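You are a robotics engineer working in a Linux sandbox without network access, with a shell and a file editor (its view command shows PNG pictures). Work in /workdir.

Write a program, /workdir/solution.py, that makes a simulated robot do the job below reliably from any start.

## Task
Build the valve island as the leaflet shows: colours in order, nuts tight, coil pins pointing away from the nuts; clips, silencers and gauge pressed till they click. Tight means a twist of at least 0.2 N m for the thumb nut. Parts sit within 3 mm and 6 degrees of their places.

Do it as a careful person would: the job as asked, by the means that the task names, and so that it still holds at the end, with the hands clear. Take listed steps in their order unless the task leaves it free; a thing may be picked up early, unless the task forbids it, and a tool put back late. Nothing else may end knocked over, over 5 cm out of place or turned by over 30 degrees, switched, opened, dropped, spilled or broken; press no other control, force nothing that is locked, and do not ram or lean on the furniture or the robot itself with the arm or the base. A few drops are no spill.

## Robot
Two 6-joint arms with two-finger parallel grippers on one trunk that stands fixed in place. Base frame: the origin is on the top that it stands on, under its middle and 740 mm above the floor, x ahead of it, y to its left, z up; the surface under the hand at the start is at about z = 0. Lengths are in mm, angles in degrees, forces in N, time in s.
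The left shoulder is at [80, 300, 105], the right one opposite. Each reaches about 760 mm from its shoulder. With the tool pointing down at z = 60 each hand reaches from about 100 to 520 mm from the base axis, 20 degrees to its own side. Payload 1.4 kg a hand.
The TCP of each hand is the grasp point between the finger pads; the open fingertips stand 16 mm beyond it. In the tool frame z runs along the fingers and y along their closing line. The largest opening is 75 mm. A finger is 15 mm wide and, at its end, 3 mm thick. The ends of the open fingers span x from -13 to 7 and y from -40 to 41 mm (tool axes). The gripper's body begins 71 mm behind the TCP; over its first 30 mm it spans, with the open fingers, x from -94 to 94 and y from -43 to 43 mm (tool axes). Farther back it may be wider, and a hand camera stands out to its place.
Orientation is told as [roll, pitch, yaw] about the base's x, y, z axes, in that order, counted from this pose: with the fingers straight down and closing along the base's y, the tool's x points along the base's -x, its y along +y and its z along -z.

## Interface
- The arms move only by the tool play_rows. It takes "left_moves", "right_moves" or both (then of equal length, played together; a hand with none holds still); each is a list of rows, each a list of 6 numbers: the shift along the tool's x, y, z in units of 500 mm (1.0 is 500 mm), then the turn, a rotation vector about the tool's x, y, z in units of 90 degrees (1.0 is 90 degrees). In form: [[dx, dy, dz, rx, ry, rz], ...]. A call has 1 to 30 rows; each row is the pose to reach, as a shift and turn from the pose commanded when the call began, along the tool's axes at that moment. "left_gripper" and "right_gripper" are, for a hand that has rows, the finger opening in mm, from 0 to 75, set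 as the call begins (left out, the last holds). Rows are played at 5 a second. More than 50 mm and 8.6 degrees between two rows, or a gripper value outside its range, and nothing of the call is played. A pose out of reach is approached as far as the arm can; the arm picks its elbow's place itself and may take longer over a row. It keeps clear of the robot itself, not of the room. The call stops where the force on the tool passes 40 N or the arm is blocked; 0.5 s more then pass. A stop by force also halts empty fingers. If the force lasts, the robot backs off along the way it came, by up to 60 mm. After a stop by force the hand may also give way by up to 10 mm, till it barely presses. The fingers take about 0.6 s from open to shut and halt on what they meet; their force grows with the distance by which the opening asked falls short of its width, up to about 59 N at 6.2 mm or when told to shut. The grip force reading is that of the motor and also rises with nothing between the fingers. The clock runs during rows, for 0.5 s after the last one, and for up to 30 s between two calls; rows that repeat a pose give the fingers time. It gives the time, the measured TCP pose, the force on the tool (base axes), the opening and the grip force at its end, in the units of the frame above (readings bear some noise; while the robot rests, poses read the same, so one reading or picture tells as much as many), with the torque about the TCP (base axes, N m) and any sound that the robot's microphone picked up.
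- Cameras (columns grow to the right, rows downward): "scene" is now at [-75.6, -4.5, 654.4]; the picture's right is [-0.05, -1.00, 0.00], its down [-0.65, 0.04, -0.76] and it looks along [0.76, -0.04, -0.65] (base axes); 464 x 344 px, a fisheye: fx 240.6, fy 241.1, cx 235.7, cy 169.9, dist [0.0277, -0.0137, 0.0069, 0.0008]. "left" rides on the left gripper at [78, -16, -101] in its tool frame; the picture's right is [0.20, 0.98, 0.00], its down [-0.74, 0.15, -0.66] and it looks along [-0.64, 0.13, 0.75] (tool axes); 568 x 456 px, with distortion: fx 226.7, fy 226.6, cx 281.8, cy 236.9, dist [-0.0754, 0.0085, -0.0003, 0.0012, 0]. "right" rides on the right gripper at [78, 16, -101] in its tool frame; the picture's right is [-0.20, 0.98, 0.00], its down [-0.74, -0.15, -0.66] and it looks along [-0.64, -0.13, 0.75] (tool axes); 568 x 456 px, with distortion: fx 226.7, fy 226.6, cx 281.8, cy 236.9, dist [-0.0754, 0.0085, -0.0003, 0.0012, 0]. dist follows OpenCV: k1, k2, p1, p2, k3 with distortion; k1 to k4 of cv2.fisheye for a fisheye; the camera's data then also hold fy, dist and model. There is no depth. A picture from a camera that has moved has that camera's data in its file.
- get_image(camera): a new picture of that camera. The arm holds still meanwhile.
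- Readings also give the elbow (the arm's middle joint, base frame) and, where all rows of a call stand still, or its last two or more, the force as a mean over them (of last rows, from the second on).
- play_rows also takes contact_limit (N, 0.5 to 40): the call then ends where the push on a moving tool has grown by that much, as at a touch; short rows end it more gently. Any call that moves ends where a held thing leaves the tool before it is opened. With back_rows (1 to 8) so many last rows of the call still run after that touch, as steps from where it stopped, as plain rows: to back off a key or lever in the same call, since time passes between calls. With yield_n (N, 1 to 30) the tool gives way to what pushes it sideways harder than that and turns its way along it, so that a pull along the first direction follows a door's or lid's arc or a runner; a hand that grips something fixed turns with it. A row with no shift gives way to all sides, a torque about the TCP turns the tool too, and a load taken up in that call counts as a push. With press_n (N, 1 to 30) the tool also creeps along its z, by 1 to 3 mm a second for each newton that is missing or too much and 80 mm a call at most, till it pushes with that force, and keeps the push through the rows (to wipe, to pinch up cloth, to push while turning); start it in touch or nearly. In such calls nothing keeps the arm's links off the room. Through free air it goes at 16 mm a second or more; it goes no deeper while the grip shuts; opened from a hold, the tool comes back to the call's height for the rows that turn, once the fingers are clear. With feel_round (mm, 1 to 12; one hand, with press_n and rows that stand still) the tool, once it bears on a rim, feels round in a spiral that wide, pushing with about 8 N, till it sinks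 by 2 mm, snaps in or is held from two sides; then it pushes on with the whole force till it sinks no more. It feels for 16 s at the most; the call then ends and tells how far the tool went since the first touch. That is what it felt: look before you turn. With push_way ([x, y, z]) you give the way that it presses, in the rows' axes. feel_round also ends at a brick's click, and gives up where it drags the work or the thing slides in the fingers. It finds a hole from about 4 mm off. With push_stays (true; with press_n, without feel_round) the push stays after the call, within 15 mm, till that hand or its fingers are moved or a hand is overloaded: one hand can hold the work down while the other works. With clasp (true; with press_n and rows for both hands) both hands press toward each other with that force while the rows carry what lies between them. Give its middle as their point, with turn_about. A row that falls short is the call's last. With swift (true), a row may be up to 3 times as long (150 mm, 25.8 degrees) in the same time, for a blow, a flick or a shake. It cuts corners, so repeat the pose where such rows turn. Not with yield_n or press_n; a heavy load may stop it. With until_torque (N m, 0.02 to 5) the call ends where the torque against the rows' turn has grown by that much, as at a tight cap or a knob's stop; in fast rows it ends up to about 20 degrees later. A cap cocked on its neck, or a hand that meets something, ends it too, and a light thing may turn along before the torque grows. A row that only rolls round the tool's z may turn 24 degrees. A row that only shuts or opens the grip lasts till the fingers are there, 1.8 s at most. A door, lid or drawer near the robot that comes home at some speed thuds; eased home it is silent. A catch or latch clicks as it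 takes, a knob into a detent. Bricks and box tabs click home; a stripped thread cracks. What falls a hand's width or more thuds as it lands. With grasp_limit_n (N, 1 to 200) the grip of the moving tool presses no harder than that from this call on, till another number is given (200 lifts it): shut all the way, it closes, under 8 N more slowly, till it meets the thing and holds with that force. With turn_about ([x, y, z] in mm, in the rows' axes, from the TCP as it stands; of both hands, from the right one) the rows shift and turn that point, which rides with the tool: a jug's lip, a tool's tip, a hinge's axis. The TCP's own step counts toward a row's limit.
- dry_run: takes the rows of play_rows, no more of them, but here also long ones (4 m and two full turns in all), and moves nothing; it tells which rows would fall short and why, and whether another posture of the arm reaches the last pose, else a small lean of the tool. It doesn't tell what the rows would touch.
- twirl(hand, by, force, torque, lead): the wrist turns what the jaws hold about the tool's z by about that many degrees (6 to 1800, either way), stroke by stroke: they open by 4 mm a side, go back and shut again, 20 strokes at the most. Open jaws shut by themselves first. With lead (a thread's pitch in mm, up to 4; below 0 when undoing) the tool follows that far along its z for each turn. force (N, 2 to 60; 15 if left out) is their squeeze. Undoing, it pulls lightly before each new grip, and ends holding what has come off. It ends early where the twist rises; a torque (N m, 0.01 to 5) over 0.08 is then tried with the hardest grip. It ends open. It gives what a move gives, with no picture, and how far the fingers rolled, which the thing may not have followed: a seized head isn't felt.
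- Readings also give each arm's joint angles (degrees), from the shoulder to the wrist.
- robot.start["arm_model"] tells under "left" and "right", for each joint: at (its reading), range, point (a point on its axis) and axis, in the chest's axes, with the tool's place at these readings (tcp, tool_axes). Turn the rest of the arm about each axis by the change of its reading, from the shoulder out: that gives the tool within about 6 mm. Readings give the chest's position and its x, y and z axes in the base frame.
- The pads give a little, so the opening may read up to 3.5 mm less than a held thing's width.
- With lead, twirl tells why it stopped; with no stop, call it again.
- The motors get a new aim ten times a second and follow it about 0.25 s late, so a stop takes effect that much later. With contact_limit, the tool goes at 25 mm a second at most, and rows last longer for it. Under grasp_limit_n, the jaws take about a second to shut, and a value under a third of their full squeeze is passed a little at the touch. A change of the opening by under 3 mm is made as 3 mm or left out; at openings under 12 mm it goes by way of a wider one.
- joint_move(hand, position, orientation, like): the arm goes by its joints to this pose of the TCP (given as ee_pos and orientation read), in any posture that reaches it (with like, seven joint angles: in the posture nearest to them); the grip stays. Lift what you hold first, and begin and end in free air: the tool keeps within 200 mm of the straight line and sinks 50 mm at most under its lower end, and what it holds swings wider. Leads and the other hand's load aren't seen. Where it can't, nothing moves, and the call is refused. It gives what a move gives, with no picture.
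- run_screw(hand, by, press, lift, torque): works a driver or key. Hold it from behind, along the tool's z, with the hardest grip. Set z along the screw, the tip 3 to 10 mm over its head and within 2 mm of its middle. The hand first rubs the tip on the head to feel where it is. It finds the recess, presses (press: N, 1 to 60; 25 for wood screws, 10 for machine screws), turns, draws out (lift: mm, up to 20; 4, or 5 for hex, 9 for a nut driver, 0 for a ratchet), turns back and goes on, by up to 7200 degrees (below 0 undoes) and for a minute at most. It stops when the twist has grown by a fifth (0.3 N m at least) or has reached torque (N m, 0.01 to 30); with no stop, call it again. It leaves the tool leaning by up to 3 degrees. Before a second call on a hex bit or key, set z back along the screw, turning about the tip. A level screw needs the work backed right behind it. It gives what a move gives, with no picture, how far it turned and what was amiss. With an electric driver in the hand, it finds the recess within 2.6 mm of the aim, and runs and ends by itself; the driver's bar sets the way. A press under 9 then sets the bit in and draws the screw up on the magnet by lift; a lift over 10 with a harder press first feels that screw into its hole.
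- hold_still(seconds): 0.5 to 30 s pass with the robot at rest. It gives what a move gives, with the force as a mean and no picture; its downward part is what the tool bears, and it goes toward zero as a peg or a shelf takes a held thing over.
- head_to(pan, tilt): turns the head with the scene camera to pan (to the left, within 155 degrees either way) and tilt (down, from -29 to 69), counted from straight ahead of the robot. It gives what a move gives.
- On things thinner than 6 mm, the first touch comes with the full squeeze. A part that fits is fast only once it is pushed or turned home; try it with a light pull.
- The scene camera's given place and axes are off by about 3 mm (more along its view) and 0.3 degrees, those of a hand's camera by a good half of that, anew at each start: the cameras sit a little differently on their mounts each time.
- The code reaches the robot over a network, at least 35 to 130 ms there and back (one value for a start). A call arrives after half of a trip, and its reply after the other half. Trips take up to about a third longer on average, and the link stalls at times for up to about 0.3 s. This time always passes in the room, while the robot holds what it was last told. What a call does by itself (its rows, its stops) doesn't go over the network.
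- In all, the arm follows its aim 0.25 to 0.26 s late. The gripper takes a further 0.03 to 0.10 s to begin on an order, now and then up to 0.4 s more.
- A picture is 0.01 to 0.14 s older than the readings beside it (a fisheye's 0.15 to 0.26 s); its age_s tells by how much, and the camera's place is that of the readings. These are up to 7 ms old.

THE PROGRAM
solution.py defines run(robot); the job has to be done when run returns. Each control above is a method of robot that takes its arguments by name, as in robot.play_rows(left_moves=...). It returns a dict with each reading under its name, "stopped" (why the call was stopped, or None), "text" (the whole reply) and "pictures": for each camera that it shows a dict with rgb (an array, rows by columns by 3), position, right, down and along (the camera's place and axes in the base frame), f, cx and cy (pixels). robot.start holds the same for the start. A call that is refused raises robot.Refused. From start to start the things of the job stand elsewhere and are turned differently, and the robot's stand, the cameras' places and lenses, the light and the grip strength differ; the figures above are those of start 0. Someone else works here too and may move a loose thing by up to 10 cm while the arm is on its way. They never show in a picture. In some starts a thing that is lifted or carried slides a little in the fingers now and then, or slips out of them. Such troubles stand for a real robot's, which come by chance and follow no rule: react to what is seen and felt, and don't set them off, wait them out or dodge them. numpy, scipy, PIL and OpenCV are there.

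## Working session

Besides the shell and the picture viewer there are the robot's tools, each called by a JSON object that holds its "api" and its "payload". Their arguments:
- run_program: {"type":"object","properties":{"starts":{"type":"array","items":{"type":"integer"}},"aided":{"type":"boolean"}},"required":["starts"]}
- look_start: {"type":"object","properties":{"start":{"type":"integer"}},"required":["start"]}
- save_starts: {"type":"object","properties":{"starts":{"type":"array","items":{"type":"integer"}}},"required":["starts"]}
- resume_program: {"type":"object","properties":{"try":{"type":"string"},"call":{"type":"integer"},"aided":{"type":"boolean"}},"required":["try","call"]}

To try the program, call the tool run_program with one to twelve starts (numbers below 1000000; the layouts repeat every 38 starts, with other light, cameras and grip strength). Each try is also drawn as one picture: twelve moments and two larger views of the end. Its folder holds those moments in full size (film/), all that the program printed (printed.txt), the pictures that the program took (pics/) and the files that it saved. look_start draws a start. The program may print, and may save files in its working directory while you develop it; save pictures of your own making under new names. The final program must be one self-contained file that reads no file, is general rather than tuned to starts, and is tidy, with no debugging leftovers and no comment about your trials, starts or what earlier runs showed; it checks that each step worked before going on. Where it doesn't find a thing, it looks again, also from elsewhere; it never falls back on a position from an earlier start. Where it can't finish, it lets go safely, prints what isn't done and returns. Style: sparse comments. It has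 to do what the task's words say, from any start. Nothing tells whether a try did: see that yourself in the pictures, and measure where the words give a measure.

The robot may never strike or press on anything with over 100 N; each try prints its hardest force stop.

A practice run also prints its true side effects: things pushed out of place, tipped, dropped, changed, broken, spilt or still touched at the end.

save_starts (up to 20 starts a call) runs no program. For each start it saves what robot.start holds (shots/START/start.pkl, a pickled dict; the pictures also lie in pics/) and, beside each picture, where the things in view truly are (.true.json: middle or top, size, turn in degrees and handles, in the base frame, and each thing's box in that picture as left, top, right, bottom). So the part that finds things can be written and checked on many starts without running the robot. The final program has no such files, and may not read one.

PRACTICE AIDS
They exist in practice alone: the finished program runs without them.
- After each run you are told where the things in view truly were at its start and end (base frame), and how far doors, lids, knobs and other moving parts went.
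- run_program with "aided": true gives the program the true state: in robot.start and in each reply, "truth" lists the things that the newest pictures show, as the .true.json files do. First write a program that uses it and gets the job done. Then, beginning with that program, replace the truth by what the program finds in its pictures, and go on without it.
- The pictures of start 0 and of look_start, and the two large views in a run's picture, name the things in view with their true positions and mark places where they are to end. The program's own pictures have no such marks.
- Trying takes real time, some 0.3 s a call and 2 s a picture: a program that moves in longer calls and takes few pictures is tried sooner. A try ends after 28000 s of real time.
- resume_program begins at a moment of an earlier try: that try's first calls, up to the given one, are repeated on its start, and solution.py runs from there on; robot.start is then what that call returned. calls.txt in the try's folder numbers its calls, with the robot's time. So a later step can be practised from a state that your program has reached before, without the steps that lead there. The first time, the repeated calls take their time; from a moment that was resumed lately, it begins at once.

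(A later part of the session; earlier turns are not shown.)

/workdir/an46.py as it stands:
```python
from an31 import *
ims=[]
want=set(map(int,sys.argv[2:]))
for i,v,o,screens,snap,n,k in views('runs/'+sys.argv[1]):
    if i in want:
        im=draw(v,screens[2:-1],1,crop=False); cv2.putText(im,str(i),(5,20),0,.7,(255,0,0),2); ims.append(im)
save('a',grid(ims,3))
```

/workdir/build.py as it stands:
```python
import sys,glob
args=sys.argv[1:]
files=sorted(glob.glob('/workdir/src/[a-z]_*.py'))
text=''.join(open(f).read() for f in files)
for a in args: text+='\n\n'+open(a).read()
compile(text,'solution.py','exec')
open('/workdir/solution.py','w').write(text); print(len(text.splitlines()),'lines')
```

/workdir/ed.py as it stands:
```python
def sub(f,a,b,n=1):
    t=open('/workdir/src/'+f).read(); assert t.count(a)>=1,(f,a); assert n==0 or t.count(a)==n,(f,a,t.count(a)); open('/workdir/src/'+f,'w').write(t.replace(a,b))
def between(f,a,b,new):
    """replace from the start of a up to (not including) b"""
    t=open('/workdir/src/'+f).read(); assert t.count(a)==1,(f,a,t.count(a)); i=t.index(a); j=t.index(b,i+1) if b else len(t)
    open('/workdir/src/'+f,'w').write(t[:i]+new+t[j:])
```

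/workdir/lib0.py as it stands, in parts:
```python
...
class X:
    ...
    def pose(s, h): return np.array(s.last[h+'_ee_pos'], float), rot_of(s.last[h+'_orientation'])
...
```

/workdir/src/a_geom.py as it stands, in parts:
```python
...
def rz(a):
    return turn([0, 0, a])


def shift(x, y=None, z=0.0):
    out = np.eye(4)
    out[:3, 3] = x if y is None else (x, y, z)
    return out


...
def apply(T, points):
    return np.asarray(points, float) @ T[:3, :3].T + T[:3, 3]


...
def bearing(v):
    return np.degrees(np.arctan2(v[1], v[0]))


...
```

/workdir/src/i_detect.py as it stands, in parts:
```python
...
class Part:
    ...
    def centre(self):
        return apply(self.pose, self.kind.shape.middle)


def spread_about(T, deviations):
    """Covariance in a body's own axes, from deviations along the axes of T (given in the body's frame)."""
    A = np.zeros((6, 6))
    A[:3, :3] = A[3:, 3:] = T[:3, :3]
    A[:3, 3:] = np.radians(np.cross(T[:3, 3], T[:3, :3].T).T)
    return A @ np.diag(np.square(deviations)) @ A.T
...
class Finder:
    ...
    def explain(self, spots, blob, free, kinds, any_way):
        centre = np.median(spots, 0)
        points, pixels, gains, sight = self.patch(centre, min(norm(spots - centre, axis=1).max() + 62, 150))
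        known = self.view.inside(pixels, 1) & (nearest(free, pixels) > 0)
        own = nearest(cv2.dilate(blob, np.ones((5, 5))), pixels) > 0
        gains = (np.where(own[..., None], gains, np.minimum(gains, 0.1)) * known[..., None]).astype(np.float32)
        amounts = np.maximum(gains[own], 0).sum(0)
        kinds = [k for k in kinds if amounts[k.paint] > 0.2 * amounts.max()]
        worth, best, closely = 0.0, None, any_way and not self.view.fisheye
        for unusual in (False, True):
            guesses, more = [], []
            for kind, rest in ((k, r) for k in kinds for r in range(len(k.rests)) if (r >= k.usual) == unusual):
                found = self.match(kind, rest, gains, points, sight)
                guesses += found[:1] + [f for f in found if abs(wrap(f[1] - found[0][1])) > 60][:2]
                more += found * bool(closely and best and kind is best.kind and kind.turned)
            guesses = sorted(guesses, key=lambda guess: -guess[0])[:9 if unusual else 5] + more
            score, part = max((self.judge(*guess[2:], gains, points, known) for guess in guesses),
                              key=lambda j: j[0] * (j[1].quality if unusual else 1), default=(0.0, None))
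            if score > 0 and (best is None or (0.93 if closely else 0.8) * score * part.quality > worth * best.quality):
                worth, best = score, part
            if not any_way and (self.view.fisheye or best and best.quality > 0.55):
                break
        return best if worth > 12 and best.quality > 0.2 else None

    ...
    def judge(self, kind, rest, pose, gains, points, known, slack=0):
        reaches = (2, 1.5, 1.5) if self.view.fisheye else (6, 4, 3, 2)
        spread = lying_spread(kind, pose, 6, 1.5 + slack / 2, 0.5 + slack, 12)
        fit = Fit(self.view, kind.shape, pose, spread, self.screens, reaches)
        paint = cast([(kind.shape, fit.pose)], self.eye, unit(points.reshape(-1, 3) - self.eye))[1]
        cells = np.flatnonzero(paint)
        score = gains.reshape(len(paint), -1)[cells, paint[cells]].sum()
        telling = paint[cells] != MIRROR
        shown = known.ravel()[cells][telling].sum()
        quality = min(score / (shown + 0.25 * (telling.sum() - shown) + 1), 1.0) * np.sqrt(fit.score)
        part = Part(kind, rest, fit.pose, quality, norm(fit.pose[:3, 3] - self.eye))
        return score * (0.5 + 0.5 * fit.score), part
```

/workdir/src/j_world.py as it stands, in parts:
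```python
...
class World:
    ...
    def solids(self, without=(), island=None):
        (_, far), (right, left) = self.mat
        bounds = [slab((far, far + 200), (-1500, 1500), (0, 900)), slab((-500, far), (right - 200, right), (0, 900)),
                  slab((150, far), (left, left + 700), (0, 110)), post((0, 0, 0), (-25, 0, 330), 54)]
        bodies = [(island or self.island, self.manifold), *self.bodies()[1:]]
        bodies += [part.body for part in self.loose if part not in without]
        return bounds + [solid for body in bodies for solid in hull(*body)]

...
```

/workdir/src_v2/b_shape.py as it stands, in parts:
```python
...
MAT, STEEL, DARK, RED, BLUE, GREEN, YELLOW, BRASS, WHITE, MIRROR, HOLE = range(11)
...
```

```bash
cd /workdir && cat src/k_plan.py; cat an31.py
```

```text
# ---------------------------------------------------------------- choosing grips

LIFT, HAND_OVER = 36.0, 9.0
DIRECT, DETOUR, ASIDE, ROUGH = range(4)
LOW_POINTS = np.array([(6.3, 0, TIP, 1), (-6.6, 0, TIP, 1), (-48, 0, -34, 1), (-92, 0, -64, 1), (84, 0, -108, 1)])
LOW_MARGINS = np.array([1.5, 1.5, 5, 9, 32])
TILTS = np.array([0, -5, 5, -10, 10, -15, 15, -20, 20])


class Stance:
    """A hand on a part that is at a certain pose."""

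    def __init__(self, arm, part_pose, grip, width, opening, proper=True):
        self.arm, self.part_pose, self.grip, self.width, self.opening = arm, part_pose, grip, width, opening
        self.tool, self.proper = part_pose @ grip, proper


@functools.lru_cache(maxsize=None)
def grips(kind):
    """Poses of the tool on a part, the widths there, how much each is disliked, if it does for fitting, and
    the grips that differ from it only by a small lean."""
    out, own, numbers = [], Room(hull(kind.shape, np.eye(4))), {}
    for rank, (point, closing, width, depth) in enumerate(kind.holds):
        for flip, lean in itertools.product((0,) if kind.turned else (0, 180), range(-180, 180, 5)):
            G = shift(point) @ swing(EY, closing) @ ry(lean) @ rz(flip) @ DOWN @ shift(0, 0, -depth)
            if own.clearance([moved(G, balls) for balls in hand_balls(0, width + 4)]) > 0.3:
                numbers[rank, flip, lean] = len(out)
                out.append((G, width, 1.5 * rank ** 2, closing is kind.holds[0][1]))
    alike = [[numbers.get((rank, flip, wrap(lean + tilt)), k) for tilt in TILTS] for (rank, flip, lean), k in numbers.items()]
    return [np.array(column) for column in (*zip(*out), alike)]


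def hand_clearance(arm, q, room, width, load=(), enough=15.0):
    frames = arm.frames(q)
    groups = [moved(frames[6], balls) for balls in (*hand_balls(arm.side, round(width)), *load)]
    return room.clearance(groups + [arm_balls(frames) + [0, 0, 0, 6]], enough)


def spun(kind, pose, rough=False):
    """Poses that are alike to the hand. rough: also askew, for a part that can't be reached squarely."""
    standing = kind.turned and abs(pose[2, 2]) > 0.9
    poses = [pose @ rz(a) for a in range(0, 360, 15 if standing else 180 if kind.turned else 360)]
    if not rough:
        return poses
    point, centre = shift(kind.holds[0][0]), shift(apply(pose, kind.shape.middle))
    if standing:
        return poses + [shift(0, 0, 3.5) @ T @ point @ rx(a) @ inv(point) for a in (-14, 14) for T in poses]
    return [centre @ rz(a) @ inv(centre) @ T for a in (0, -12, 12, -24, 24, -36, 36) for T in poses]


def free_spots(world, room, part):
    """Open places on the mat: some that both hands reach, and one near the part."""
    (_, far), (right, left) = world.mat
    x, y = SPOTS[:, 0], SPOTS[:, 1]
    spots = SPOTS[(x > 120) & (x < far - 150) & (y > right + 120) & (y < left - 80) & (world.unseen < 0.5)]
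    space = np.minimum(room.distances(spots + 8 * EZ).min(0), room.distances(spots + 50 * EZ).min(0))
    space = np.minimum(space - part.kind.shape.radius, 45)
    reach = np.array([norm(spots[:, :2] - arm.foot[:2], axis=1) for arm in world.arms])
    awkward = [np.maximum(reach.max(0) - 340, 0)] * 2 + [np.abs(r - 300) / 2 for r in reach]
    out = []
    for cost in awkward:
        worth = space - 0.25 * cost - 0.02 * norm(spots - part.centre, axis=1) - 1e3 * (space < 12)
        for spot in out:
            worth -= 30 * (norm(spots - spot, axis=1) < 60)
        if len(spots) and worth.max() > -500:
            out.append(spots[worth.argmax()])
    return out


class Plan:
    """The easiest way for a part to its seat.

    way: DIRECT, DETOUR (it may be laid down on the way), ASIDE (it must be), ROUGH (and may be taken askew).
    Tables run over arm, state (0: as it lies, 1: seated, others: laid down), pose in that state, and grip.
    """

    def __init__(self, world, part, seat, way, without=(), island=None):
        self.world, self.kind, self.seat, self.way = world, part.kind, seat, way
        stages = [world.solids([part] * (way != ROUGH) + [*without], island),
                  world.solids([part, *without], seat.island), world.solids([part, *without], FINISHED)]
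        parked = [arm_solids(arm.frames(arm.park)) for arm in world.arms[::-1]]
        self.rooms = [[Room(solids + other) for solids in stages] for other in parked]
        states = [(part.pose, part.rest, 0), (world.manifold @ seat.pose, 0, 0)]
        if way != DIRECT:
            states += [(shift(spot) @ rz(yaw) @ rest, k, HAND_OVER + 5 * (k > 0))
                       for spot in free_spots(world, Room(stages[2]), part) for k, rest in enumerate(part.kind.rests)
                       for yaw in part.kind.yaws(k, 30) if k == 0 or part.rest > 0 and np.abs(rest[2, :3]).max() > 0.99]
        poses, self.rests, self.tolls = (np.array(column) for column in zip(*states))
        poses = [spun(part.kind, pose, way == ROUGH and k == 0) for k, pose in enumerate(poses)]
        self.poses = np.array([row + [np.zeros((4, 4))] * (max(map(len, poses)) - len(row)) for row in poses])
        self.lifts = np.where(np.arange(len(poses)) == 1, seat.travel + 8, LIFT)
        self.costs, self.openings = self.first_costs(), {}
        self.costs[[arm is not part.seen_by for arm in world.arms], 0] += 1.0
        self.costs[:, 0] += (way == ROUGH) * np.linspace(0, 6, self.poses.shape[1])[:, None]
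        self.cost, self.pick, self.place, self.next_rest = np.inf, None, None, None
        for _ in range(1200):
            cost, keys = self.cheapest()
            unchecked = [key for key in keys if key not in self.openings]
            if not unchecked and keys:
                self.cost, self.pick, self.place = cost, self.stance(keys[0]), self.stance(keys[1])
                self.next_rest = None if keys[1][1] == 1 else self.rests[keys[1][1]]
            if not unchecked:
                break
            self.check(unchecked[0])

    def first_costs(self):
        G, widths, dislike, proper, _ = grips(self.kind)
        T = self.poses[:, :, None] @ G
        lean = np.degrees(np.arcsin(np.clip(T[..., 2, 0], -1, 1)))
        heights = T[..., 2, :] @ LOW_POINTS.T - (np.abs(T[..., 2, 1]) * (widths / 2 + 6))[..., None]
        ok = (T[..., 2, 2] < -0.4) & (np.abs(T[..., 2, 1]) < 0.26) & (heights > LOW_MARGINS).all(-1)
        ok[1] &= proper & (lean[1] > self.seat.leans[0] - 1) & (lean[1] < self.seat.leans[1] + 1)
        raised = T.copy()
        raised[..., 2, 3] += self.lifts[:, None, None]
        costs = np.full((2, *ok.shape), np.inf)
        for cost, arm in zip(costs, self.world.arms):
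            q = arm.solve(T[ok])
            leeway = np.minimum(arm.leeway(q, widths[0] + 13), arm.leeway(arm.solve(raised[ok]), widths[0] + 13) + 1)
            strain = (np.abs(q[:, 4]) / 60 + np.abs(q[:, 5]) / 150 + np.maximum(q[:, 1] - 20, 0) / 25
                      + 12 / np.maximum(leeway, 1) + np.abs(lean[ok] + 10) / 20)
            for miss in arm.misses:
                off = (inv(miss) @ T[ok] - np.eye(4))[:, :3]
                strain += 4 * ((norm(off[..., 3], axis=1) < 25) & (norm(off[..., :3], axis=(1, 2)) < 0.3))
            cost[ok] = np.where(leeway > 3 - 1.7 * ((np.nonzero(ok)[0] == 0) & (self.way == ROUGH)), strain, np.inf)
        return costs + dislike / 2

    def cheapest(self):
        best, alike = self.costs.min(2), grips(self.kind)[4]
        tilted = best[:, 2:, alike] + np.abs(TILTS) / 2.5
        holding, lying, laying = [best[:, 1]], [], tilted.min(3)
        for _ in range(3 * (len(self.tolls) > 2)):
            lying.append((best[:, 2:] + holding[-1][:, None]).min((0, 2)) + self.tolls[2:])
            laid = (laying + lying[-1][:, None]).min(1)
            holding.append(np.minimum(best[:, 1], laid))
        if self.way >= ASIDE:
            holding[-1] = laid if lying else holding[-1] + np.inf
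        total, keys, state = (best[:, 0] + holding[-1]).min(), [], 0
        while np.isfinite(total) and state != 1:
            hold = holding.pop()
            arm, grip = np.unravel_index((best[:, state] + hold).argmin(), hold.shape)
            keys.append((arm, state, self.costs[arm, state, :, grip].argmin(), grip))
            if hold[arm, grip] == best[arm, 1, grip]:
                state = 1
            else:
                state = 2 + (laying[arm, :, grip] + lying.pop()).argmin()
                grip = alike[grip, tilted[arm, state - 2, grip].argmin()]
            keys.append((arm, state, self.costs[arm, state, :, grip].argmin(), grip))
        return total, keys

    def stance(self, key):
        grip, width, _, proper, _ = (column[key[3]] for column in grips(self.kind))
        return Stance(self.world.arms[key[0]], self.poses[key[1:3]], grip, width, self.openings.get(key), proper)

    def check(self, key):
        stance, best, state = self.stance(key), np.inf, min(key[1], 2)
        self.openings[key], rough = None, self.way == ROUGH and state == 0
        qs = stance.arm.solve(np.array([shift(0, 0, k * self.lifts[key[1]]) @ stance.tool for k in (0, 0.5, 1)]))
        for extra, cost in ((16, 0), (9, 1)) if state == 1 else ((22 + 12 * rough, 0), (13 + 7 * rough, 1.5), (7, 6)):
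            space, least, opening = 9.0, 2 - 2.5 * rough, min(stance.width + extra, 75)
            space -= 99 * (stance.arm.leeway(qs, opening).min() < (0.2 if rough else 2))
            for q in qs:
                if space >= least:
                    space = hand_clearance(stance.arm, q, self.rooms[key[0]][state], opening, enough=space)
            if space >= least and cost + 0.5 * (9 - space) < best:
                best, self.openings[key] = cost + 0.5 * (9 - space), opening
            if best < cost + 1.5:
                break
        self.costs[key] += best


def shoves(world, arm, part):
    """Strokes of the shut fingers that push a part into the open, the best first: tool pose, and the way it goes."""
    beside, whole = Room(world.solids([part]) + arm_solids(arm.other.frames(arm.other.park))), world.room_for(arm)
    spots, centre = apply(part.pose, part.kind.shape.rims[::3, 0]), part.centre
    angles = np.array(list(itertools.product(range(0, 360, 10), range(-50, 51, 10), range(-36, 37, 12))))
    turns = np.array([rz(yaw) @ ry(lean) @ rx(roll) @ DOWN @ shift(0, 0, -TIP) for yaw, lean, roll in angles])
    options = []
    for way, length in itertools.product((rz(a)[:3, 0] for a in range(0, 360, 15)), (55, 30)):
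        end = centre + length * way
        swept = np.concatenate([spots + share * length * way for share in (0.3, 0.6, 1)])
        if beside.distances(swept + EZ).min() < 0.5 or not (end[:2] > world.mat[:, 0] + 30).all():
            continue
        worth = min(beside.distances(end[None]).min(), 60) - 0.4 * abs(norm((end - arm.foot)[:2]) - 300)
        start = centre + (((spots - centre) @ way).min() - 11) * way + (spots[:, 2].min() + 6 - centre[2]) * EZ
        T, stroke = shift(start) @ turns, (length + 6) * way
        qs = np.array([arm.solve(shift(d) @ T) for d in (LIFT * EZ, 0 * EZ, stroke / 2, stroke, stroke + LIFT * EZ)])
        leeway = arm.leeway(qs, 0).min(0) - 99 * (T[:, 2] @ LOW_POINTS.T < LOW_MARGINS).any(1)
        ease = np.minimum(leeway, 8) * 3 - np.abs(angles[:, 1:]).sum(1) / 10
        options += [(worth + ease[k], qs[:, k], T[k], stroke) for k in np.argsort(-ease)[:40] if leeway[k] > 0.5]
    for _, qs, T, stroke in sorted(options, key=lambda option: -option[0]):
        if all(hand_clearance(arm, q, whole if k < 2 else beside, 0) > 1.5 for k, q in enumerate(qs)):
            yield T, stroke


# ---------------------------------------------------------------- finding a way

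TUCKED = np.array([0, -10, 85, 70, 0, 0.0])
UNKNOWN_THINGS = slab((-300, 900), (-1200, 1200), (-50, 70))


def joint_line(a, b):
    return np.linspace(a, b, int(np.abs((b - a) / (2, 2, 2, 3, 3, 4)).max()) + 2)


class Router:
    """Ways for one arm as it is now. Long moves stay above anything that may lie unseen on the bench."""

    def __init__(self, world, arm, opening):
        solids = world.solids() + arm_solids(arm.other.frames(arm.other.q))
        self.arm, self.opening, self.bodies = arm, opening, world.bodies()
        self.low, self.high = Room(solids + [slab((-300, 900), (-1200, 1200), (-50, 0))]), Room(solids + [UNKNOWN_THINGS])
        self.load = []
        if arm.part is not None:
            spots = arm.part.kind.shape.rims[::5, 0]
            self.load = [np.c_[apply(arm.in_hand, spots), np.zeros(len(spots))]]

    def space(self, q, room):
        return hand_clearance(self.arm, q, room, self.opening, self.load)

    def clear(self, path, room, least):
        leeway = self.arm.leeway(path, self.opening)
        if leeway.min() < min(leeway[0], 1) - 1:
            return False
        return all(self.space(q, room) >= least for k in (2, 0, 1, 3) for q in path[k::4])

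    def ways_up(self, q):
        """Short paths from q to where there is room all round."""
        least, T = min(self.space(q, self.low), 9) - 2, self.arm.frames(q)[6]
        inward = unit((self.arm.foot - T[:3, 3]) * (1, 1, 0))
        paths = [q[None]] + [self.arm.line(shift(rise * EZ + pull * inward) @ T, q)
                             for pull in (0, 45, 110, -50) for rise in (30, 60, 100)]
        paths += [joint_line(q, np.r_[q[0], TUCKED[1:5], q[5]])]
        good = (p for p in paths if self.arm.leeway(p[-1]) > -1 and self.space(p[-1], self.high) >= 14
                and self.clear(p, self.low, least))
        return list(itertools.islice(good, 3)) or self.climb(q, least)

    def climb(self, q, least):
        """Feels a way out of a tight place, step by step."""
        path, steps = [q], np.random.default_rng(0).normal(size=(40, 6)) * (1.5, 1.5, 2, 3, 3, 4)
        for _ in range(16):
            options = [p for p in path[-1] + steps if self.arm.leeway(p, self.opening) > 0 and self.space(p, self.low) >= least]
            if options:
                path.append(max(options, key=lambda p: self.space(p, self.high) + 0.5 * self.space(p, self.low)))
            if self.space(path[-1], self.high) >= 14:
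                return [np.array(path)]
        return []

    def route(self, start, goal):
        """Paths that lead from start to goal one after another."""
        step = gap(self.arm.frames(start)[6], self.arm.frames(goal)[6])
        if norm(step[:3]) < 150 and norm(step[3:]) < 50:
            path = self.arm.line(self.arm.frames(goal)[6], start)
            if self.clear(path, self.low, min(self.space(start, self.low), self.space(goal, self.low), 11) - 1.5):
                return [path]
        pairs = list(itertools.product(self.ways_up(start), self.ways_up(goal)))
        tucked = [np.r_[q[0], TUCKED[1:5], q[5]] for q in (start, goal)]
        between = (tucked[0] + tucked[1]) / 2
        vias = [[], [between], tucked[:1], tucked[1:], tucked, [TUCKED], [between * (1, 1, 1, 1, 1, 0)],
                [tucked[0] * (0, 1, 1, 1, 1, 1), TUCKED], [tucked[0], TUCKED, tucked[1]]]
        for via, (up, down) in itertools.product(vias, pairs):
            stops = [up[-1], *via, down[-1]]
            paths = [joint_line(a, b) for a, b in zip(stops, stops[1:])]
            if all(self.clear(path, self.high, 12) for path in paths):
                return [up, *paths, down[::-1]]
        raise Trouble(f'no free way for the {self.arm.name} arm')

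    def lookouts(self, target, like=None, distance=245):
        """Joint angles from which the hand's camera sees a point, the best first."""
        arm = self.arm
        heading = bearing(target - arm.foot)
        like = rz(heading) @ ry(-15) @ DOWN if like is None else shift(-like[:3, 3]) @ like
        turns = np.array([like] + [rz(heading + yaw) @ ry(lean) @ DOWN
                                   for yaw in range(-140, 141, 20) for lean in range(-50, 41, 10)])
        sights = list(itertools.product((0, -25, 30, 70, 140), (0, -0.17, 0.17, -0.35, 0.35)))
        backs = [shift(-arm.mount[:3, 3] - (distance + far) * unit(np.array([-0.53, 0.07 * arm.side + aside, 0.845])))
                 for far, aside in sights]
        T = (shift(target) @ turns[:, None] @ np.array(backs)).reshape(-1, 4, 4)
        costs = np.add.outer([norm(turn_of(inv(like) @ R)) / 20 for R in turns],
                             [abs(far) / 35 + 8 * abs(aside) for far, aside in sights]).ravel()
        q = arm.solve(T)
        fair = np.flatnonzero((arm.leeway(q) > 2) & (T[:, 2] @ LOW_POINTS.T > LOW_MARGINS + 82).all(1))
        for k in fair[costs[fair].argsort()][:400]:
            eye = apply(T[k], arm.mount[:3, 3])
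            ways = target + 12 * np.array([EX, -EX, EY, -EY]) - eye
            plain = (cast(self.bodies, eye, unit(ways))[0] > norm(ways, axis=1) - 50).all()
            if plain and self.space(q[k], self.high) >= 14:
                yield q[k]
"""rest discrimination on logged hand pictures"""
from dev import *
import pickle,sys,time
def views(run):
    log,notes=pickle.load(open(run+'/log.pkl','rb')); snap=None
    for n in notes:
        if n[1]=='seat': k,snap=n[2],n[3]
        if n[1]=='pic' and snap is not None:
            i=n[0]-1; o=unpack(log[i][2]); v=View(o['pictures'][n[2]]); v.pose=n[3]; v.blind[322:]=1
            x=snap['x']; M=snap['origin']@shift(*x[PLACE[:2]])@rz(x[PLACE[2]])
            screens=[(SEATS[k].island,M),(STAND,np.eye(4)),*zip((LEAFLET,RAIL),snap['furniture']),(finger_screen(round(n[5])),n[4])]
            yield i,v,o,screens,snap,n,k
NAMES={'thumb nut':'thumb nut','clip':'coil clip','silencer':'plug-in silencer','gauge':'pressure gauge'}
def tname(kind):
    return NAMES.get(kind.name) or kind.name.replace(' valve',' pilot valve').replace(' coil',' valve coil')
if __name__=='__main__':
    want=set(map(int,sys.argv[2:]))
    for i,v,o,screens,snap,n,k in views(sys.argv[1]):
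        if i not in want: continue
        target=v.at_height(np.array([[272,206.]]),10)[0]; t0=time.time()
        F=Finder(v,screens,snap['mat'],460); J=[]
        f=F.judge
        def judge(*a):
            w,p=f(*a); J.append((w,p)); return w,p
        F.judge=judge
        found=F.parts(KINDS,target,40,True); s=''
        for p in found:
            ts=[t for t in o['truth'] if norm(np.array(t['centre'][:2])-p.centre[:2])<20]
            if norm(p.centre-target)<70:
                best={}
                for w,q in J:
                    if norm(q.centre-p.centre)<15 and w>best.get((q.kind.name,q.rest),(0,))[0]: best[q.kind.name,q.rest]=(w,q.quality)
                s+=f' | {p.kind.name} r{p.rest} true {[(t["name"][-4:],t["tilt"]) for t in ts]} '+' '.join(f'{a[-3:]}{b}:{w:.0f}/{q:.2f}' for (a,b),(w,q) in best.items())
        print(i,'%.1fs'%(time.time()-t0),s)
```

```bash
cd /workdir && cat src/c_parts.py | sed -n 1,149p; python build.py rec.py; timeout 500 python an31.py runs/016_start8 136 139 142 145 148 151
```

```text
# ---------------------------------------------------------------- the kit

STATIONS = 114.9 - 54.0 * np.arange(4)
DECK, STUD_X, STUD_TOP, TUBE_X, TUBE_TOP = 32.0, -23.9, 76.2, 22.1, 100.5
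PORTS = [(27.9, -92.0, BLUE), (-27.9, -92.0, BLUE), (0.0, -126.8, RED)]
PORT_TOP = 46.5


def manifold_shape():
    solids = [box((-44.5, 44.5), (-149.3, 149.3), (4, DECK), STEEL, MIRROR)]
    for y in STATIONS:
        solids += [box((-15.85, 14.15), (y - 15, y + 15), (DECK, DECK + 0.1), DARK),
                   rod((STUD_X, y, DECK), STUD_TOP - DECK, 3, MIRROR), rod((TUBE_X, y, DECK), 7.8, 3, MIRROR)]
        for d in (-10, 10):
            solids += [rod((-44.5, y + d, 14.4), 6.5, 7, BRASS, -EX, lines=False),
                       rod((-51, y + d, 14.4), 4.9, 5.8, BLUE, -EX)]
    solids.append(rod((0, -149.3, 16), 11, 7, BLUE, -EY, lines=False))
    for x, y, paint in PORTS:
        less = float(paint == RED)
        solids += [rod((x, y, DECK), 11.9, 8.3 - less, BRASS), rod((x, y, DECK + 11.9), 2.6, 7.9 - less, paint),
                   rod((x, y, PORT_TOP), 0.1, 3.8 - less, HOLE)]
    return Shape(solids)


def valve_shape(paint):
    labels = [box((-20, 20.8), sorted((16 * s, 16.1 * s)), (11, 24), WHITE) for s in (-1, 1)]
    return Shape([box((-38, 38), (-16, 16), (0, 30), paint, MIRROR if paint == STEEL else paint),
                  rod((TUBE_X, 0, 30), 38.5, 4.9, MIRROR), rod((STUD_X, 0, 30), 0.1, 3.15, HOLE),
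                  rod((-1.5, 8.7, 30), 0.3, 2.7, YELLOW), *labels], 1.8)


def coil_shape(paint):
    pins = [box((19.8, 29.2), (y - 0.4, y + 0.4), (9, 15.3), STEEL) for y in (-5.6, 5.6)]
    return Shape([box((-15, 17), (-14, 14), (0, 30), paint), box((17, 19.8), (-10, 10), (4, 25.6), paint),
                  rod((0, 0, 30), 0.1, 5.25, HOLE), rod((0, 0, 0), 0.1, 5.25, HOLE, -EZ), *pins,
                  box((19.8, 29.2), (-3.1, 3.1), (21.6, 22.4), STEEL),
                  box((-15.1, -15), (-11, 11), (12, 23.5), WHITE)], 1.5)


MANIFOLD = manifold_shape()
NUT = Shape([rod((0, 0, 0), 6.4, 7, BRASS), rod((0, 0, 6.4), 11.2, 13, BRASS), rod((0, 0, 17.9), 0.1, 3.1, HOLE),
             rod((0, 0, 0), 0.1, 3.1, HOLE, -EZ)], 1.5)
CLIP = Shape([rod((0, 0, 0), 13.3, 10, YELLOW), rod((0, 0, 0), 0.1, 5, HOLE, -EZ)], 1.5)
SILENCER = Shape([rod((0, 0, 0), 13.2, 4, DARK), rod((0, 0, 13.2), 7.3, 9, DARK), rod((0, 0, 20.5), 26.5, 8.8, WHITE)],
                 1.5)
GAUGE = Shape([rod((0, 0, 0), 14, 3, BRASS), rod((0, 0, 14), 11, 7, BRASS), rod((0, 0, 25), 18.4, 21, DARK),
               rod((0, 0, 43.5), 0.1, 18.7, WHITE)], 1.8)
LEAFLET = Shape([box((0, 1), (-210.5, 210.5), (0, 300), WHITE)], 8)
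LEAFLET_FOOT, LEAFLET_LEAN = Shape([box((0, 184), (-212, 212), (-4, 0), STEEL)], 8), ry(30)
RAIL = Shape([box((-15, 15), (-78, 78), (0, 19), WHITE), box((-11, 11), (-92, 92), (0, 2), WHITE)]
             + [rod((0, y, 19), 0.1, 4 if y else 3, HOLE) for y in (-62, 0, 62)], 3)
STAND = Shape([rod((0, 0, 0), 25, 52, DARK), rod((0, 0, 0), 520, 24, DARK, ry(-12)[:3, 2])]
              + [box((22, 98), (y - 102, y + 102), (0, 8), DARK) for y in (-300, 300)]
              + [rod((60, y, 0), 135, 40, DARK) for y in (-300, 300)], 40)


class Kind:
    """A sort of part. rests: how it can lie, the usual ways first.

    holds: (point, closing line, width, depth in the fingers); the first closing line is the one to fit it by.
    """

    def __init__(self, name, shape, paint, turned, tips, usual, holds):
        self.name, self.shape, self.paint, self.turned, self.usual, self.holds = name, shape, paint, turned, usual, holds
        self.rests = []
        for tip in tips:
            spots = apply(tip, shape.rims[:, 0])
            middle = (spots.min(0) + spots.max(0)) / 2
            self.rests.append(shift(-middle[0], -middle[1], -spots[:, 2].min()) @ tip)

    def yaws(self, rest, step):
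        return [0] if self.turned and abs(self.rests[rest][2, 2]) > 0.9 else range(0, 360, step)


def valve_kind(name, paint):
    return Kind(name + ' valve', valve_shape(paint), paint, False, [rx(0), rx(90), rx(-90), ry(90), ry(-90)], 1,
                [((0, 0, 15), EY, 32, 7), ((-18, 0, 15), EY, 32, 7), ((TUBE_X, 0, 50), EX, 9.8, 8)])


def coil_kind(name, paint):
    return Kind(name + ' coil', coil_shape(paint), paint, False, [rx(0), rx(90), rx(-90), ry(-90), rx(180)], 1,
                [((0, 0, 16), EY, 28, 7), ((1, 0, 15), EZ, 30, 7), ((7.1, 0, 14), EX, 44.2, 7)])


VALVES = {name: valve_kind(name, paint) for name, paint in (('blue', BLUE), ('silver', STEEL), ('red', RED))}
COILS = {name: coil_kind(name, paint) for name, paint in (('black', DARK), ('green', GREEN))}
THUMB_NUT = Kind('thumb nut', NUT, BRASS, True, [rx(0), ry(90), rx(180), ry(47)], 1,
                 [((0, 0, 12), EY, 26, 9), ((0, 0, 8), EY, 26, 10)])
COIL_CLIP = Kind('clip', CLIP, YELLOW, True, [rx(0), ry(90), rx(180)], 1,
                 [((0, 0, 9), EY, 20, 10), ((0, 0, 4), EY, 20, 11)])
PLUG_SILENCER = Kind('silencer', SILENCER, WHITE, True, [ry(90), rx(0), rx(180)], 1,
                     [((0, 0, 33), EY, 17.6, 10.5), ((0, 0, 23.5), EZ, 47, 10.5)])
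PLUG_GAUGE = Kind('gauge', GAUGE, DARK, True, [rx(0), ry(90), rx(180), ry(54)], 2, [((0, 0, 33), EY, 42, 8)])
KINDS = [*VALVES.values(), *COILS.values(), THUMB_NUT, COIL_CLIP, PLUG_SILENCER, PLUG_GAUGE]


class Seat:
    """A part's place on the manifold. travel: how far it slides on. mouth: its point that meets first."""

    def __init__(self, kind, where, spot, travel, mouth=(0, 0, 0), leans=(-65, 40)):
        self.kind, self.name, self.pose, self.travel = kind, f'{kind.name} {where}', shift(*spot), travel
        self.mouth, self.leans, self.island = mouth, leans, None


def leaflet_steps():
    """The seats in the leaflet's order, each with the island as it is by then, and the finished island."""
    stations = [(f'on station {k + 1}', y) for k, y in enumerate(STATIONS)]
    seats = [Seat(VALVES[colour], where, (0, y, DECK), STUD_TOP - DECK, (STUD_X, 0, 0))
             for colour, (where, y) in zip(('blue', 'silver', 'red', 'silver'), stations)]
    seats += [Seat(THUMB_NUT, where, (STUD_X, y, 62), STUD_TOP - 62, leans=(0, 0)) for where, y in stations]
    seats += [Seat(COILS[colour], where, (TUBE_X, y, 62), TUBE_TOP - 62)
              for colour, (where, y) in zip(('black', 'green', 'green', 'black'), stations)]
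    seats += [Seat(COIL_CLIP, where, (TUBE_X, y, 92), TUBE_TOP - 92) for where, y in stations]
    seats += [Seat(PLUG_GAUGE if paint == RED else PLUG_SILENCER, f'in port {k + 1}', (x, y, PORT_TOP - 13), 13)
              for k, (x, y, paint) in enumerate(PORTS)]
    island = MANIFOLD
    for seat in seats:
        seat.island = island
        island = Shape(island.solids + [placed(seat.pose, solid) for solid in seat.kind.shape.solids])
    return seats, island


SEATS, FINISHED = leaflet_steps()

TIP = 14.3


def finger_piece(side, width, *levels):
    """A piece of a finger between two levels, each (z, back x, front x, inner y, outer y)."""
    return block([(level[1 + i], side * (width / 2 + level[3 + j]), level[0])
                  for i in (0, 1) for j in (0, 1) for level in levels], DARK)


@functools.lru_cache(maxsize=64)
def fingers(width):
    """The fingers as the hand's camera sees them."""
    rib = [(-62.3, -1.7, 6.3, 0, 25.2), (-54.5, -1.7, 6.3, 0, 25.2), (-12.3, -1.7, 6.3, 0, 7.6),
           (TIP, -1.7, 6.3, 0, 2.85)]
    plate = [(-34.1, -47.8, -1.7, 2, 5), (TIP, -6.6, -1.7, 0, 2.85)]
    return Shape([finger_piece(side, width, *pair) for side in (-1, 1) for pair in (*zip(rib, rib[1:]), plate)], 3)


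@functools.lru_cache(maxsize=64)
def finger_screen(width):
    """All that the fingers may hide."""
    levels = [(-72, -94, 7.5, 0, 27), (-54.5, -78, 7, 0, 26), (-12.3, -29.5, 6.6, 0, 8), (TIP + 0.3, -6.9, 6.6, 0, 3.2)]
    return Shape([finger_piece(side, width, *pair) for side in (-1, 1) for pair in zip(levels, levels[1:])], 20)
2456 lines
136 0.9s  | silver valve r0 true [('alve', 90)] lve0:334/0.76
139 0.9s  | silver valve r0 true [('alve', 90)] lve0:413/0.64 lve3:134/0.35 lve4:119/0.45
142 0.9s  | silver valve r0 true [] lve0:325/0.70
145 0.7s  | silver valve r0 true [('alve', 90)] lve0:387/0.59 lve4:122/0.43
151 0.7s  | silver valve r0 true [] lve0:366/0.67
```

```bash
cd /workdir && cp -r src src_v3 && PYTHONPATH=. python - <<'E'
from ed import *
sub('src/i_detect.py',"""                more += found * bool(closely and best and kind is best.kind and kind.turned)
""","""                if closely and best and kind is best.kind:
                    more += found if kind.turned else [(0, 0, kind, rest, pose) for pose in best.rolled(rest)]
""")
sub('src/i_detect.py',"""        return apply(self.pose, self.kind.shape.middle)

""","""        return apply(self.pose, self.kind.shape.middle)

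    def rolled(self, rest):
        \"\"\"The poses in which it would lie in the same place on another side.\"\"\"
        return [shift(*self.pose[:2, 3]) @ rz(bearing(self.pose[:3, 0]) + a) @ self.kind.rests[rest]
                for a in range(0, 360, 90)]

""")
E
python build.py rec.py; timeout 500 python an31.py runs/016_start8 136 139 142 145 148 151
```

```text
2456 lines
136 0.8s  | silver valve r0 true [('alve', 90)] lve0:334/0.76
139 0.9s  | silver valve r0 true [('alve', 90)] lve0:413/0.64 lve3:134/0.35 lve4:119/0.45
142 0.9s  | silver valve r0 true [] lve0:325/0.70
145 0.7s  | silver valve r0 true [('alve', 90)] lve0:387/0.59 lve4:122/0.43
151 0.9s  | silver valve r0 true [] lve0:366/0.67Traceback (most recent call last):
  File "<stdin>", line 2, in <module>
  File "/workdir/ed.py", line 2, in sub
    t=open('/workdir/src/'+f).read(); assert t.count(a)>=1,(f,a); assert n==0 or t.count(a)==n,(f,a,t.count(a)); open('/workdir/src/'+f,'w').write(t.replace(a,b))
      ~~~~^^^^^^^^^^^^^^^^^^^
FileNotFoundError: [Errno 2] No such file or directory: '/workdir/src/src/i_detect.py'
```

```bash
cd /workdir && PYTHONPATH=. python - <<'E'
from ed import *
sub('i_detect.py',"""                more += found * bool(closely and best and kind is best.kind and kind.turned)
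""","""                if closely and best and kind is best.kind:
                    more += found if kind.turned else [(0, 0, kind, rest, pose) for pose in best.rolled(rest)]
""")
sub('i_detect.py',"""        return apply(self.pose, self.kind.shape.middle)

""","""        return apply(self.pose, self.kind.shape.middle)

    def rolled(self, rest):
        \"\"\"The poses in which it would lie in the same place on another side.\"\"\"
        return [shift(*self.pose[:2, 3]) @ rz(bearing(self.pose[:3, 0]) + a) @ self.kind.rests[rest]
                for a in range(0, 360, 90)]

""")
E
python build.py rec.py; timeout 500 python an31.py runs/016_start8 136 139 142 145 148 151; python an46.py 016_start8 136 139 145
```

```text
2462 lines
136 1.7s  | silver valve r0 true [('alve', 90)] lve0:334/0.76 lve3:73/0.49 lve4:48/0.47
139 1.5s  | silver valve r0 true [('alve', 90)] lve0:413/0.64 lve3:134/0.35 lve4:119/0.45
142 1.2s  | silver valve r0 true [] lve0:325/0.70
145 1.0s  | silver valve r0 true [('alve', 90)] lve0:387/0.59 lve4:122/0.43 lve3:103/0.27
151 1.1s  | silver valve r0 true [] lve0:366/0.67 lve1:45/0.07 lve2:56/0.08 lve3:110/0.58 lve4:90/0.54
```

View /workdir/v/a.png

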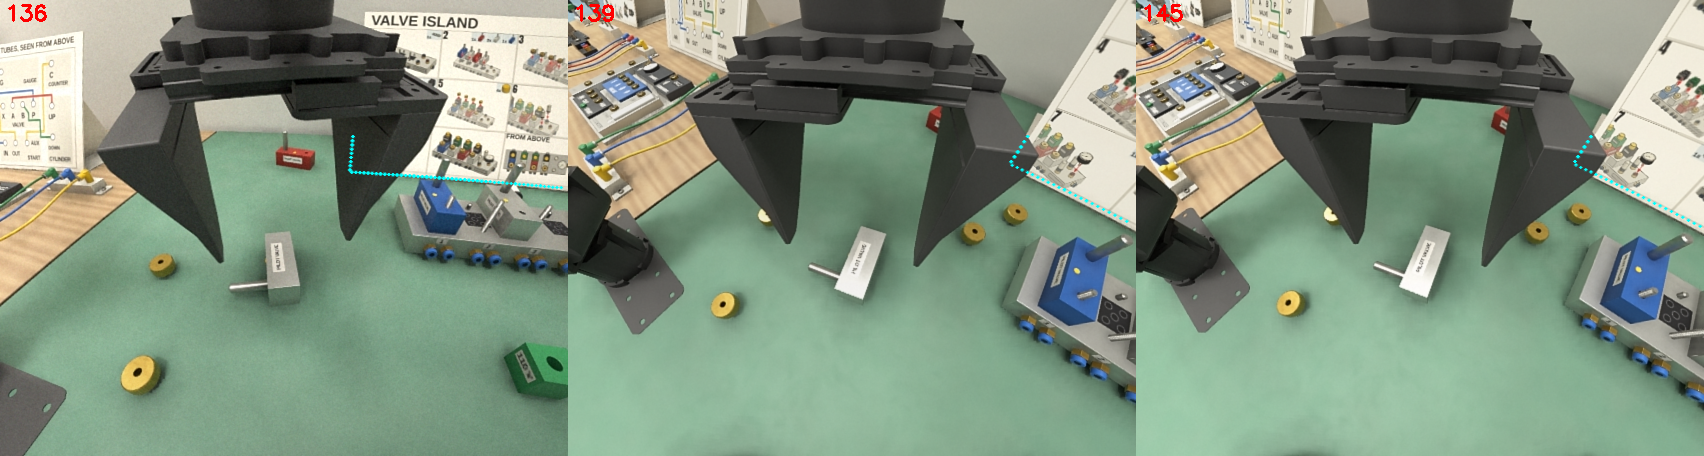

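```bash
cd /workdir && PYTHONPATH=. python - <<'E'
from ed import *
sub('i_detect.py',"""        return [shift(*self.pose[:2, 3]) @ rz(bearing(self.pose[:3, 0]) + a) @ self.kind.rests[rest]
                for a in range(0, 360, 90)]
""","""        body = self.kind.shape.solids[0]['spots'].mean(0)
        poses = [rz(bearing(self.pose[:3, 0]) + a) @ self.kind.rests[rest] for a in range(0, 360, 90)]
        return [shift(*(apply(self.pose, body) - apply(pose, body))[:2]) @ pose for pose in poses]
""")
E
python build.py rec.py; sed -i 's/norm(q.centre-p.centre)<15/norm(q.centre-p.centre)<35/' an31.py; timeout 500 python an31.py runs/016_start8 136 139 142 145 148 151
```

```text
2463 lines
136 1.2s  | silver valve r0 true [('alve', 90)] lve0:334/0.76 cer0:58/0.27 lve3:158/0.25 lve4:129/0.28 lve1:252/0.88 lve2:150/0.49
139 1.2s  | silver valve r0 true [('alve', 90)] lve0:413/0.64 cer0:76/0.29 lve1:281/0.83 lve2:203/0.75 lve3:134/0.35 lve4:119/0.45
142 1.2s  | silver valve r0 true [] lve0:325/0.70 cer0:44/0.17 lve3:86/0.11 lve4:74/0.14 lve1:206/0.85 lve2:161/0.77
145 1.1s  | silver valve r0 true [('alve', 90)] lve0:387/0.59 cer0:76/0.30 lve2:206/0.75 lve1:283/0.83 lve3:128/0.31 lve4:122/0.43
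151 1.0s  | silver valve r0 true [] lve0:366/0.67 cer0:87/0.37 lve3:184/0.28 lve4:155/0.31 lve1:277/0.89 lve2:217/0.85
```

```bash
cd /workdir && PYTHONPATH=. python - <<'E'
from ed import *
sub('i_detect.py',"""        cells = np.flatnonzero(paint)
        score = gains.reshape(len(paint), -1)[cells, paint[cells]].sum()
""","""        cells, gains = np.flatnonzero(paint), gains.reshape(len(paint), -1)
        facing_up = (paint[cells] == MIRROR) & (gains[cells, STEEL] > gains[cells, MIRROR]) & (rest > 0)
        paint[cells[facing_up]] = STEEL
        score = gains[cells, paint[cells]].sum()
""")
E
python build.py rec.py; timeout 500 python an31.py runs/016_start8 136 139 142 145 148 151; ls runs | tail -30; grep -h "inspect.*valve" runs/013_start*/trace.txt | head -50
```

```text
2465 lines
136 1.2s  | silver valve r1 true [('alve', 90)] lve0:334/0.76 cer0:58/0.27 lve4:211/0.31 lve1:501/0.86 lve2:366/0.71 lve3:287/0.38
139 1.2s  | silver valve r1 true [('alve', 90)] lve0:413/0.64 cer0:76/0.29 lve1:584/0.82 lve2:461/0.69 lve3:323/0.45 lve4:260/0.34
142 1.3s  | silver valve r1 true [('alve', 90)] lve0:325/0.70 cer0:44/0.17 lve1:455/0.65 lve2:322/0.51 lve3:188/0.23 lve4:162/0.21
145 1.0s  | silver valve r1 true [('alve', 90)] lve0:387/0.59 cer0:76/0.30 lve2:458/0.70 lve1:580/0.82 lve4:257/0.35 lve3:324/0.47
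151 1.0s  | silver valve r1 true [('alve', 90)] lve0:366/0.67 cer0:87/0.37 lve3:300/0.37 lve4:295/0.41 lve1:522/0.80 lve2:429/0.73
008_start21
008_start3
008_start7
009_start4
010_start4
010_start7
011_start0
011_start1
011_start4
011_start7
012_start0
013_start0
013_start1
013_start2
013_start3
013_start4
013_start5
013_start6
013_start7
014_start12
015_start12
016_start11
016_start12
016_start13
016_start15
016_start23
016_start24
016_start35
016_start8
016_start9
134 #91  inspect right blue valve [149.9 -123.5] ['blue valve r0 0.97']
169 #119  inspect right silver valve [250.5 139.5] ['silver valve r0 0.85']
212 #152  inspect right red valve [139.8 14.3] ['red valve r0 0.91']
254 #191  inspect left silver valve [445.8 -33.5] ['silver valve r0 0.93']
264 #202  inspect right silver valve [444.4 -33.3] ['silver valve r0 0.93']
1739 #1051  inspect right silencer [456.3 -449.3] ['silver valve r0 0.40']
1781 #1066  inspect right silencer [509.4 -324.0] ['silver valve r0 0.23']
1812 #1070  inspect right silencer [508.8 -253.4] ['silver valve r1 0.41']
1839 #1072  inspect right silencer [511.0 -424.5] ['silver valve r1 0.45', 'silver valve r2 0.58']
1951 #1086  inspect right silencer [511.4 -429.4] ['silver valve r1 0.53']
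1979 #1090  inspect right silencer [511.5 -424.3] ['silver valve r2 0.56']
2055 #1116  inspect right silencer [511.5 -424.5] ['silver valve r2 0.49']
2086 #1120  inspect right silencer [511.2 -422.5] ['silver valve r1 0.60']
2138 #1128  inspect right silencer [511.1 -424.0] ['silver valve r1 0.61']
2161 #1132  inspect right silencer [511.1 -424.4] ['silver valve r2 0.55']
2229 #1142  inspect right silencer [513.7 -422.9] ['silver valve r2 0.51']
2245 #1144  inspect right silencer [513.4 -311.7] ['silver valve r1 0.41']
2277 #1148  inspect right silencer [511.6 -413.4] ['silver valve r1 0.61']
2349 #1164  inspect right silencer [511.1 -424.2] ['silver valve r1 0.56']
2375 #1175  inspect right silencer [455.3 -589.9] ['silver valve r0 0.44']
2385 #1177  inspect right silencer [510.6 -414.6] ['silver valve r1 0.61']
2607 #1221  inspect right silencer [450.5 -430.8] ['silver valve r0 0.55', 'silver valve r2 0.71']
149 #166  inspect left blue valve [100.4 65.3] ['blue valve r0 0.97']
185 #199  inspect left silver valve [403.7 298.4] ['silver valve r0 0.94']
230 #246  inspect left red valve [183.7 427.7] ['red valve r0 0.97']
272 #279  inspect right red valve [125.0 50.0] ['red valve r0 0.97']
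325 #379  inspect right silver valve [88.3 172.4] ['silver valve r3 0.57']
368 #527  inspect right silver valve [95.8 186.0] ['silver valve r0 0.87']
499 #785  inspect right silver valve [125.0 50.0] ['silver valve r0 0.95']
138 #81  inspect left blue valve [135.0 610.2] ['blue valve r0 0.96']
167 #100  inspect left blue valve [175.0 575.0] ['blue valve r0 0.98']
205 #153  inspect left silver valve [175.7 220.8] ['silver valve r0 0.95']
248 #204  inspect left red valve [374.9 430.2] ['red valve r0 0.98']
286 #241  inspect left silver valve [355.2 647.7] []
327 #532  inspect right silver valve [580.2 -46.3] ['silver valve r0 0.57', 'silver valve r3 0.50']
476 #1474  inspect right silver valve [537.9 -33.0] []
525 #1771  inspect left silver valve [77.4 427.2] ['silver valve r0 0.84']
572 #2114  inspect right silver valve [599.8 -13.8] ['silver valve r2 0.54', 'gauge r1 0.24']
630 #2466  inspect left silver valve [80.0 424.9] ['silver valve r0 0.92']
675 #2769  inspect right silver valve [619.4 -11.6] ['silver valve r1 0.53']
732 #3096  inspect right silver valve [569.3 -47.7] []
779 #3408  inspect left silver valve [78.3 426.0] ['silver valve r0 0.86']
826 #3733  inspect right silver valve [702.1 -14.9] []
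880 #4068  inspect left silver valve [80.2 425.2] ['silver valve r0 0.91']
931 #4424  inspect right silver valve [599.7 -37.3] ['silver valve r1 0.53', 'silver valve r4 0.51']
991 #4790  inspect left silver valve [79.0 426.1] ['silver valve r0 0.93']
1040 #5129  inspect right silver valve [625.4 -49.8] ['silver valve r0 0.52', 'silver valve r2 0.57']
1089 #5467  inspect right silver valve [558.4 -26.4] []
1143 #5816  inspect left silver valve [78.9 426.0] ['silver valve r0 0.92']
1215 #6186  inspect right silver valve [624.5 -37.9] ['silver valve r1 0.51']
```

```bash
cd /workdir && for r in runs/013_start* runs/016_start* runs/011_start*; do idx=$(grep "inspect.*silver valve \[" $r/trace.txt | head -3 | sed 's/.*#\([0-9]*\) .*/\1/' | tr '\n' ' '); [ -n "$idx" ] && { echo $r; timeout 200 python an31.py $r $idx | sed 's/lve[34]:[^ ]*//g; s/cer[0-9]:[^ ]*//g' | cut -c1-170; }; done 2>&1 | grep -v "^runs"
```

```text
119 1.4s  | silver valve r0 true [('alve', 0)] lve0:470/0.85    lve1:258/0.49 lve2:263/0.51
191 1.2s  | silver valve r0 true [('alve', 0)] lve0:362/0.93    lve1:253/0.66 lve2:228/0.59
202 1.1s  | silver valve r0 true [('alve', 0)] lve0:327/0.91    lve1:197/0.48 lve2:175/0.49
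199 1.3s  | silver valve r0 true [('alve', 0)] lve0:545/0.94    lve1:357/0.60 lve2:340/0.57
379 2.1s  | silver valve r1 true [] lve0:33/0.25  lve1:35/0.54 lve2:30/0.53   | silver valve r0 true [('alve', 0)] lve0:40/0.21    lve1:33/0.38 lve2:27/0.31
527 1.0s  | silver valve r0 true [('alve', 0)] lve0:406/0.87  lve1:285/0.66 lve2:282/0.67  
153 2.6s  | silver valve r0 true [('alve', 0)] lve0:520/0.95    lve2:312/0.58 lve1:312/0.57 uge1:0/0.00 oil0:2/0.01 oil1:2/0.01 oil2:2/0.01 oil3:0/0.00 oil4:2/0.01
241 0.1s 
532 2.0s  | silver valve r0 true [] lve0:265/0.54 uge1:107/0.24 uge0:115/0.27   lve2:263/0.55 lve1:263/0.55
grep: runs/013_start3/trace.txt: No such file or directory
341 1.4s  | silver valve r0 true [('alve', 0)] lve0:542/0.94    lve2:325/0.52 lve1:318/0.54
394 1.2s  | silver valve r0 true [('alve', 0)] lve0:557/0.88    lve2:362/0.61 lve1:364/0.61
153 1.6s  | silver valve r0 true [('alve', 0)] lve0:468/0.93    lve2:277/0.58 lve1:284/0.60
235 1.0s  | silver valve r0 true [('alve', 0)] lve0:633/0.97  lve2:439/0.59 lve1:417/0.57  
99 1.3s  | silver valve r0 true [('alve', 0)] lve0:507/0.95    lve2:310/0.64 lve1:296/0.61
157 1.1s  | silver valve r0 true [('alve', 0)] lve0:483/0.92    lve1:302/0.61 lve2:303/0.61
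180 1.2s  | silver valve r0 true [('alve', 0)] lve0:569/0.95    lve2:312/0.53 lve1:315/0.53
150 1.1s  | silver valve r0 true [('alve', 0)] lve0:417/0.91    lve2:286/0.61 lve1:288/0.62
226 3.5s  | silver valve r0 true [('alve', 0)] lve0:642/0.89 lve2:489/0.67 lve1:458/0.65   | green coil r0 true [('coil', 0)] oil0:273/0.66 oil3:226/0.49 oil4:262/0.63 oi
270 1.6s  | silver valve r0 true [('alve', 0)] lve0:520/0.96    lve2:307/0.53 lve1:319/0.55
67 1.3s  | silver valve r0 true [('alve', 0)] lve0:538/0.95    lve2:328/0.58 lve1:309/0.54
108 1.9s  | thumb nut r0 true [(' nut', 0)] nut0:137/0.95 lip0:23/0.21 nut1:120/0.79 nut2:111/0.78 nut3:117/0.79 lip1:25/0.24
111 1.7s  | silver valve r0 true [('alve', 0)] lve0:489/0.94    lve1:280/0.55 lve2:289/0.57
270 1.4s  | green coil r0 true [('coil', 0)] oil0:289/0.70 oil4:284/0.68 oil2:260/0.62 oil1:259/0.62 oil3:216/0.51
278 0.1s 
95 1.4s  | silver valve r0 true [('alve', 0)] lve0:523/0.95    lve1:299/0.57 lve2:313/0.60
135 1.1s  | silver valve r0 true [('alve', 0)] lve0:596/0.89  lve2:502/0.70 lve1:475/0.66  
80 1.4s  | silver valve r0 true [('alve', 0)] lve0:433/0.96     lve2:262/0.52 lve1:276/0.55
133 1.0s  | silver valve r0 true [('alve', 0)] lve0:390/0.90   lve2:282/0.58  lve1:299/0.61
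147 1.4s  | silver valve r0 true [('alve', 0)] lve0:517/0.96    lve2:328/0.59 lve1:326/0.58
98 1.2s  | silver valve r0 true [('alve', 0)] lve0:556/0.96   lve2:331/0.58 lve1:318/0.56
112 1.1s  | silver valve r0 true [('alve', 0)] lve0:606/0.95    lve1:343/0.54 lve2:347/0.54
134 1.4s  | silver valve r0 true [] lve0:130/0.48 lve1:110/0.38 lve2:109/0.37  
152 2.3s  | silver valve r0 true [('alve', 0)] lve0:507/0.96    lve1:272/0.58 lve2:297/0.62
174 0.1s 
177 1.1s  | silver valve r0 true [('alve', 0)] lve0:633/0.93  lve1:426/0.57 lve2:419/0.56  
55 1.4s  | silver valve r0 true [('alve', 0)] lve0:470/0.86    lve1:263/0.47 lve2:258/0.50
94 1.1s  | silver valve r0 true [('alve', 0)] lve0:354/0.92    lve1:249/0.65 lve2:222/0.58
97 0.9s  | silver valve r0 true [('alve', 0)] lve0:309/0.90    lve1:191/0.49 lve2:169/0.51
55 1.6s  | silver valve r0 true [('alve', 0)] lve0:511/0.94    lve1:327/0.59 lve2:318/0.57
111 1.7s  | silver valve r0 true [('alve', 0)] lve0:592/0.94 uge0:133/0.19 uge1:114/0.22   lve1:391/0.64 lve2:383/0.63
120 1.8s  | silver valve r0 true [('alve', 0)] lve0:588/0.94 uge0:130/0.18 uge1:134/0.26   lve2:385/0.66 lve1:397/0.67
72 1.3s  | silver valve r0 true [('alve', 0)] lve0:542/0.95    lve2:311/0.55 lve1:320/0.55
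112 1.5s  | silver valve r0 true [('alve', 0)] lve0:558/0.89    lve2:364/0.62 lve1:361/0.61
56 1.2s  | silver valve r0 true [('alve', 0)] lve0:424/0.91    lve2:281/0.60 lve1:286/0.62
99 3.8s  | silver valve r0 true [('alve', 0)] lve0:638/0.89 lve2:496/0.68 lve1:462/0.65   | green coil r0 true [('coil', 0)] oil0:278/0.67 oil3:228/0.50 oil4:262/0.62 oil
113 2.2s  | silver valve r0 true [('alve', 0)] lve0:504/0.96    lve1:315/0.53 lve2:306/0.52
```

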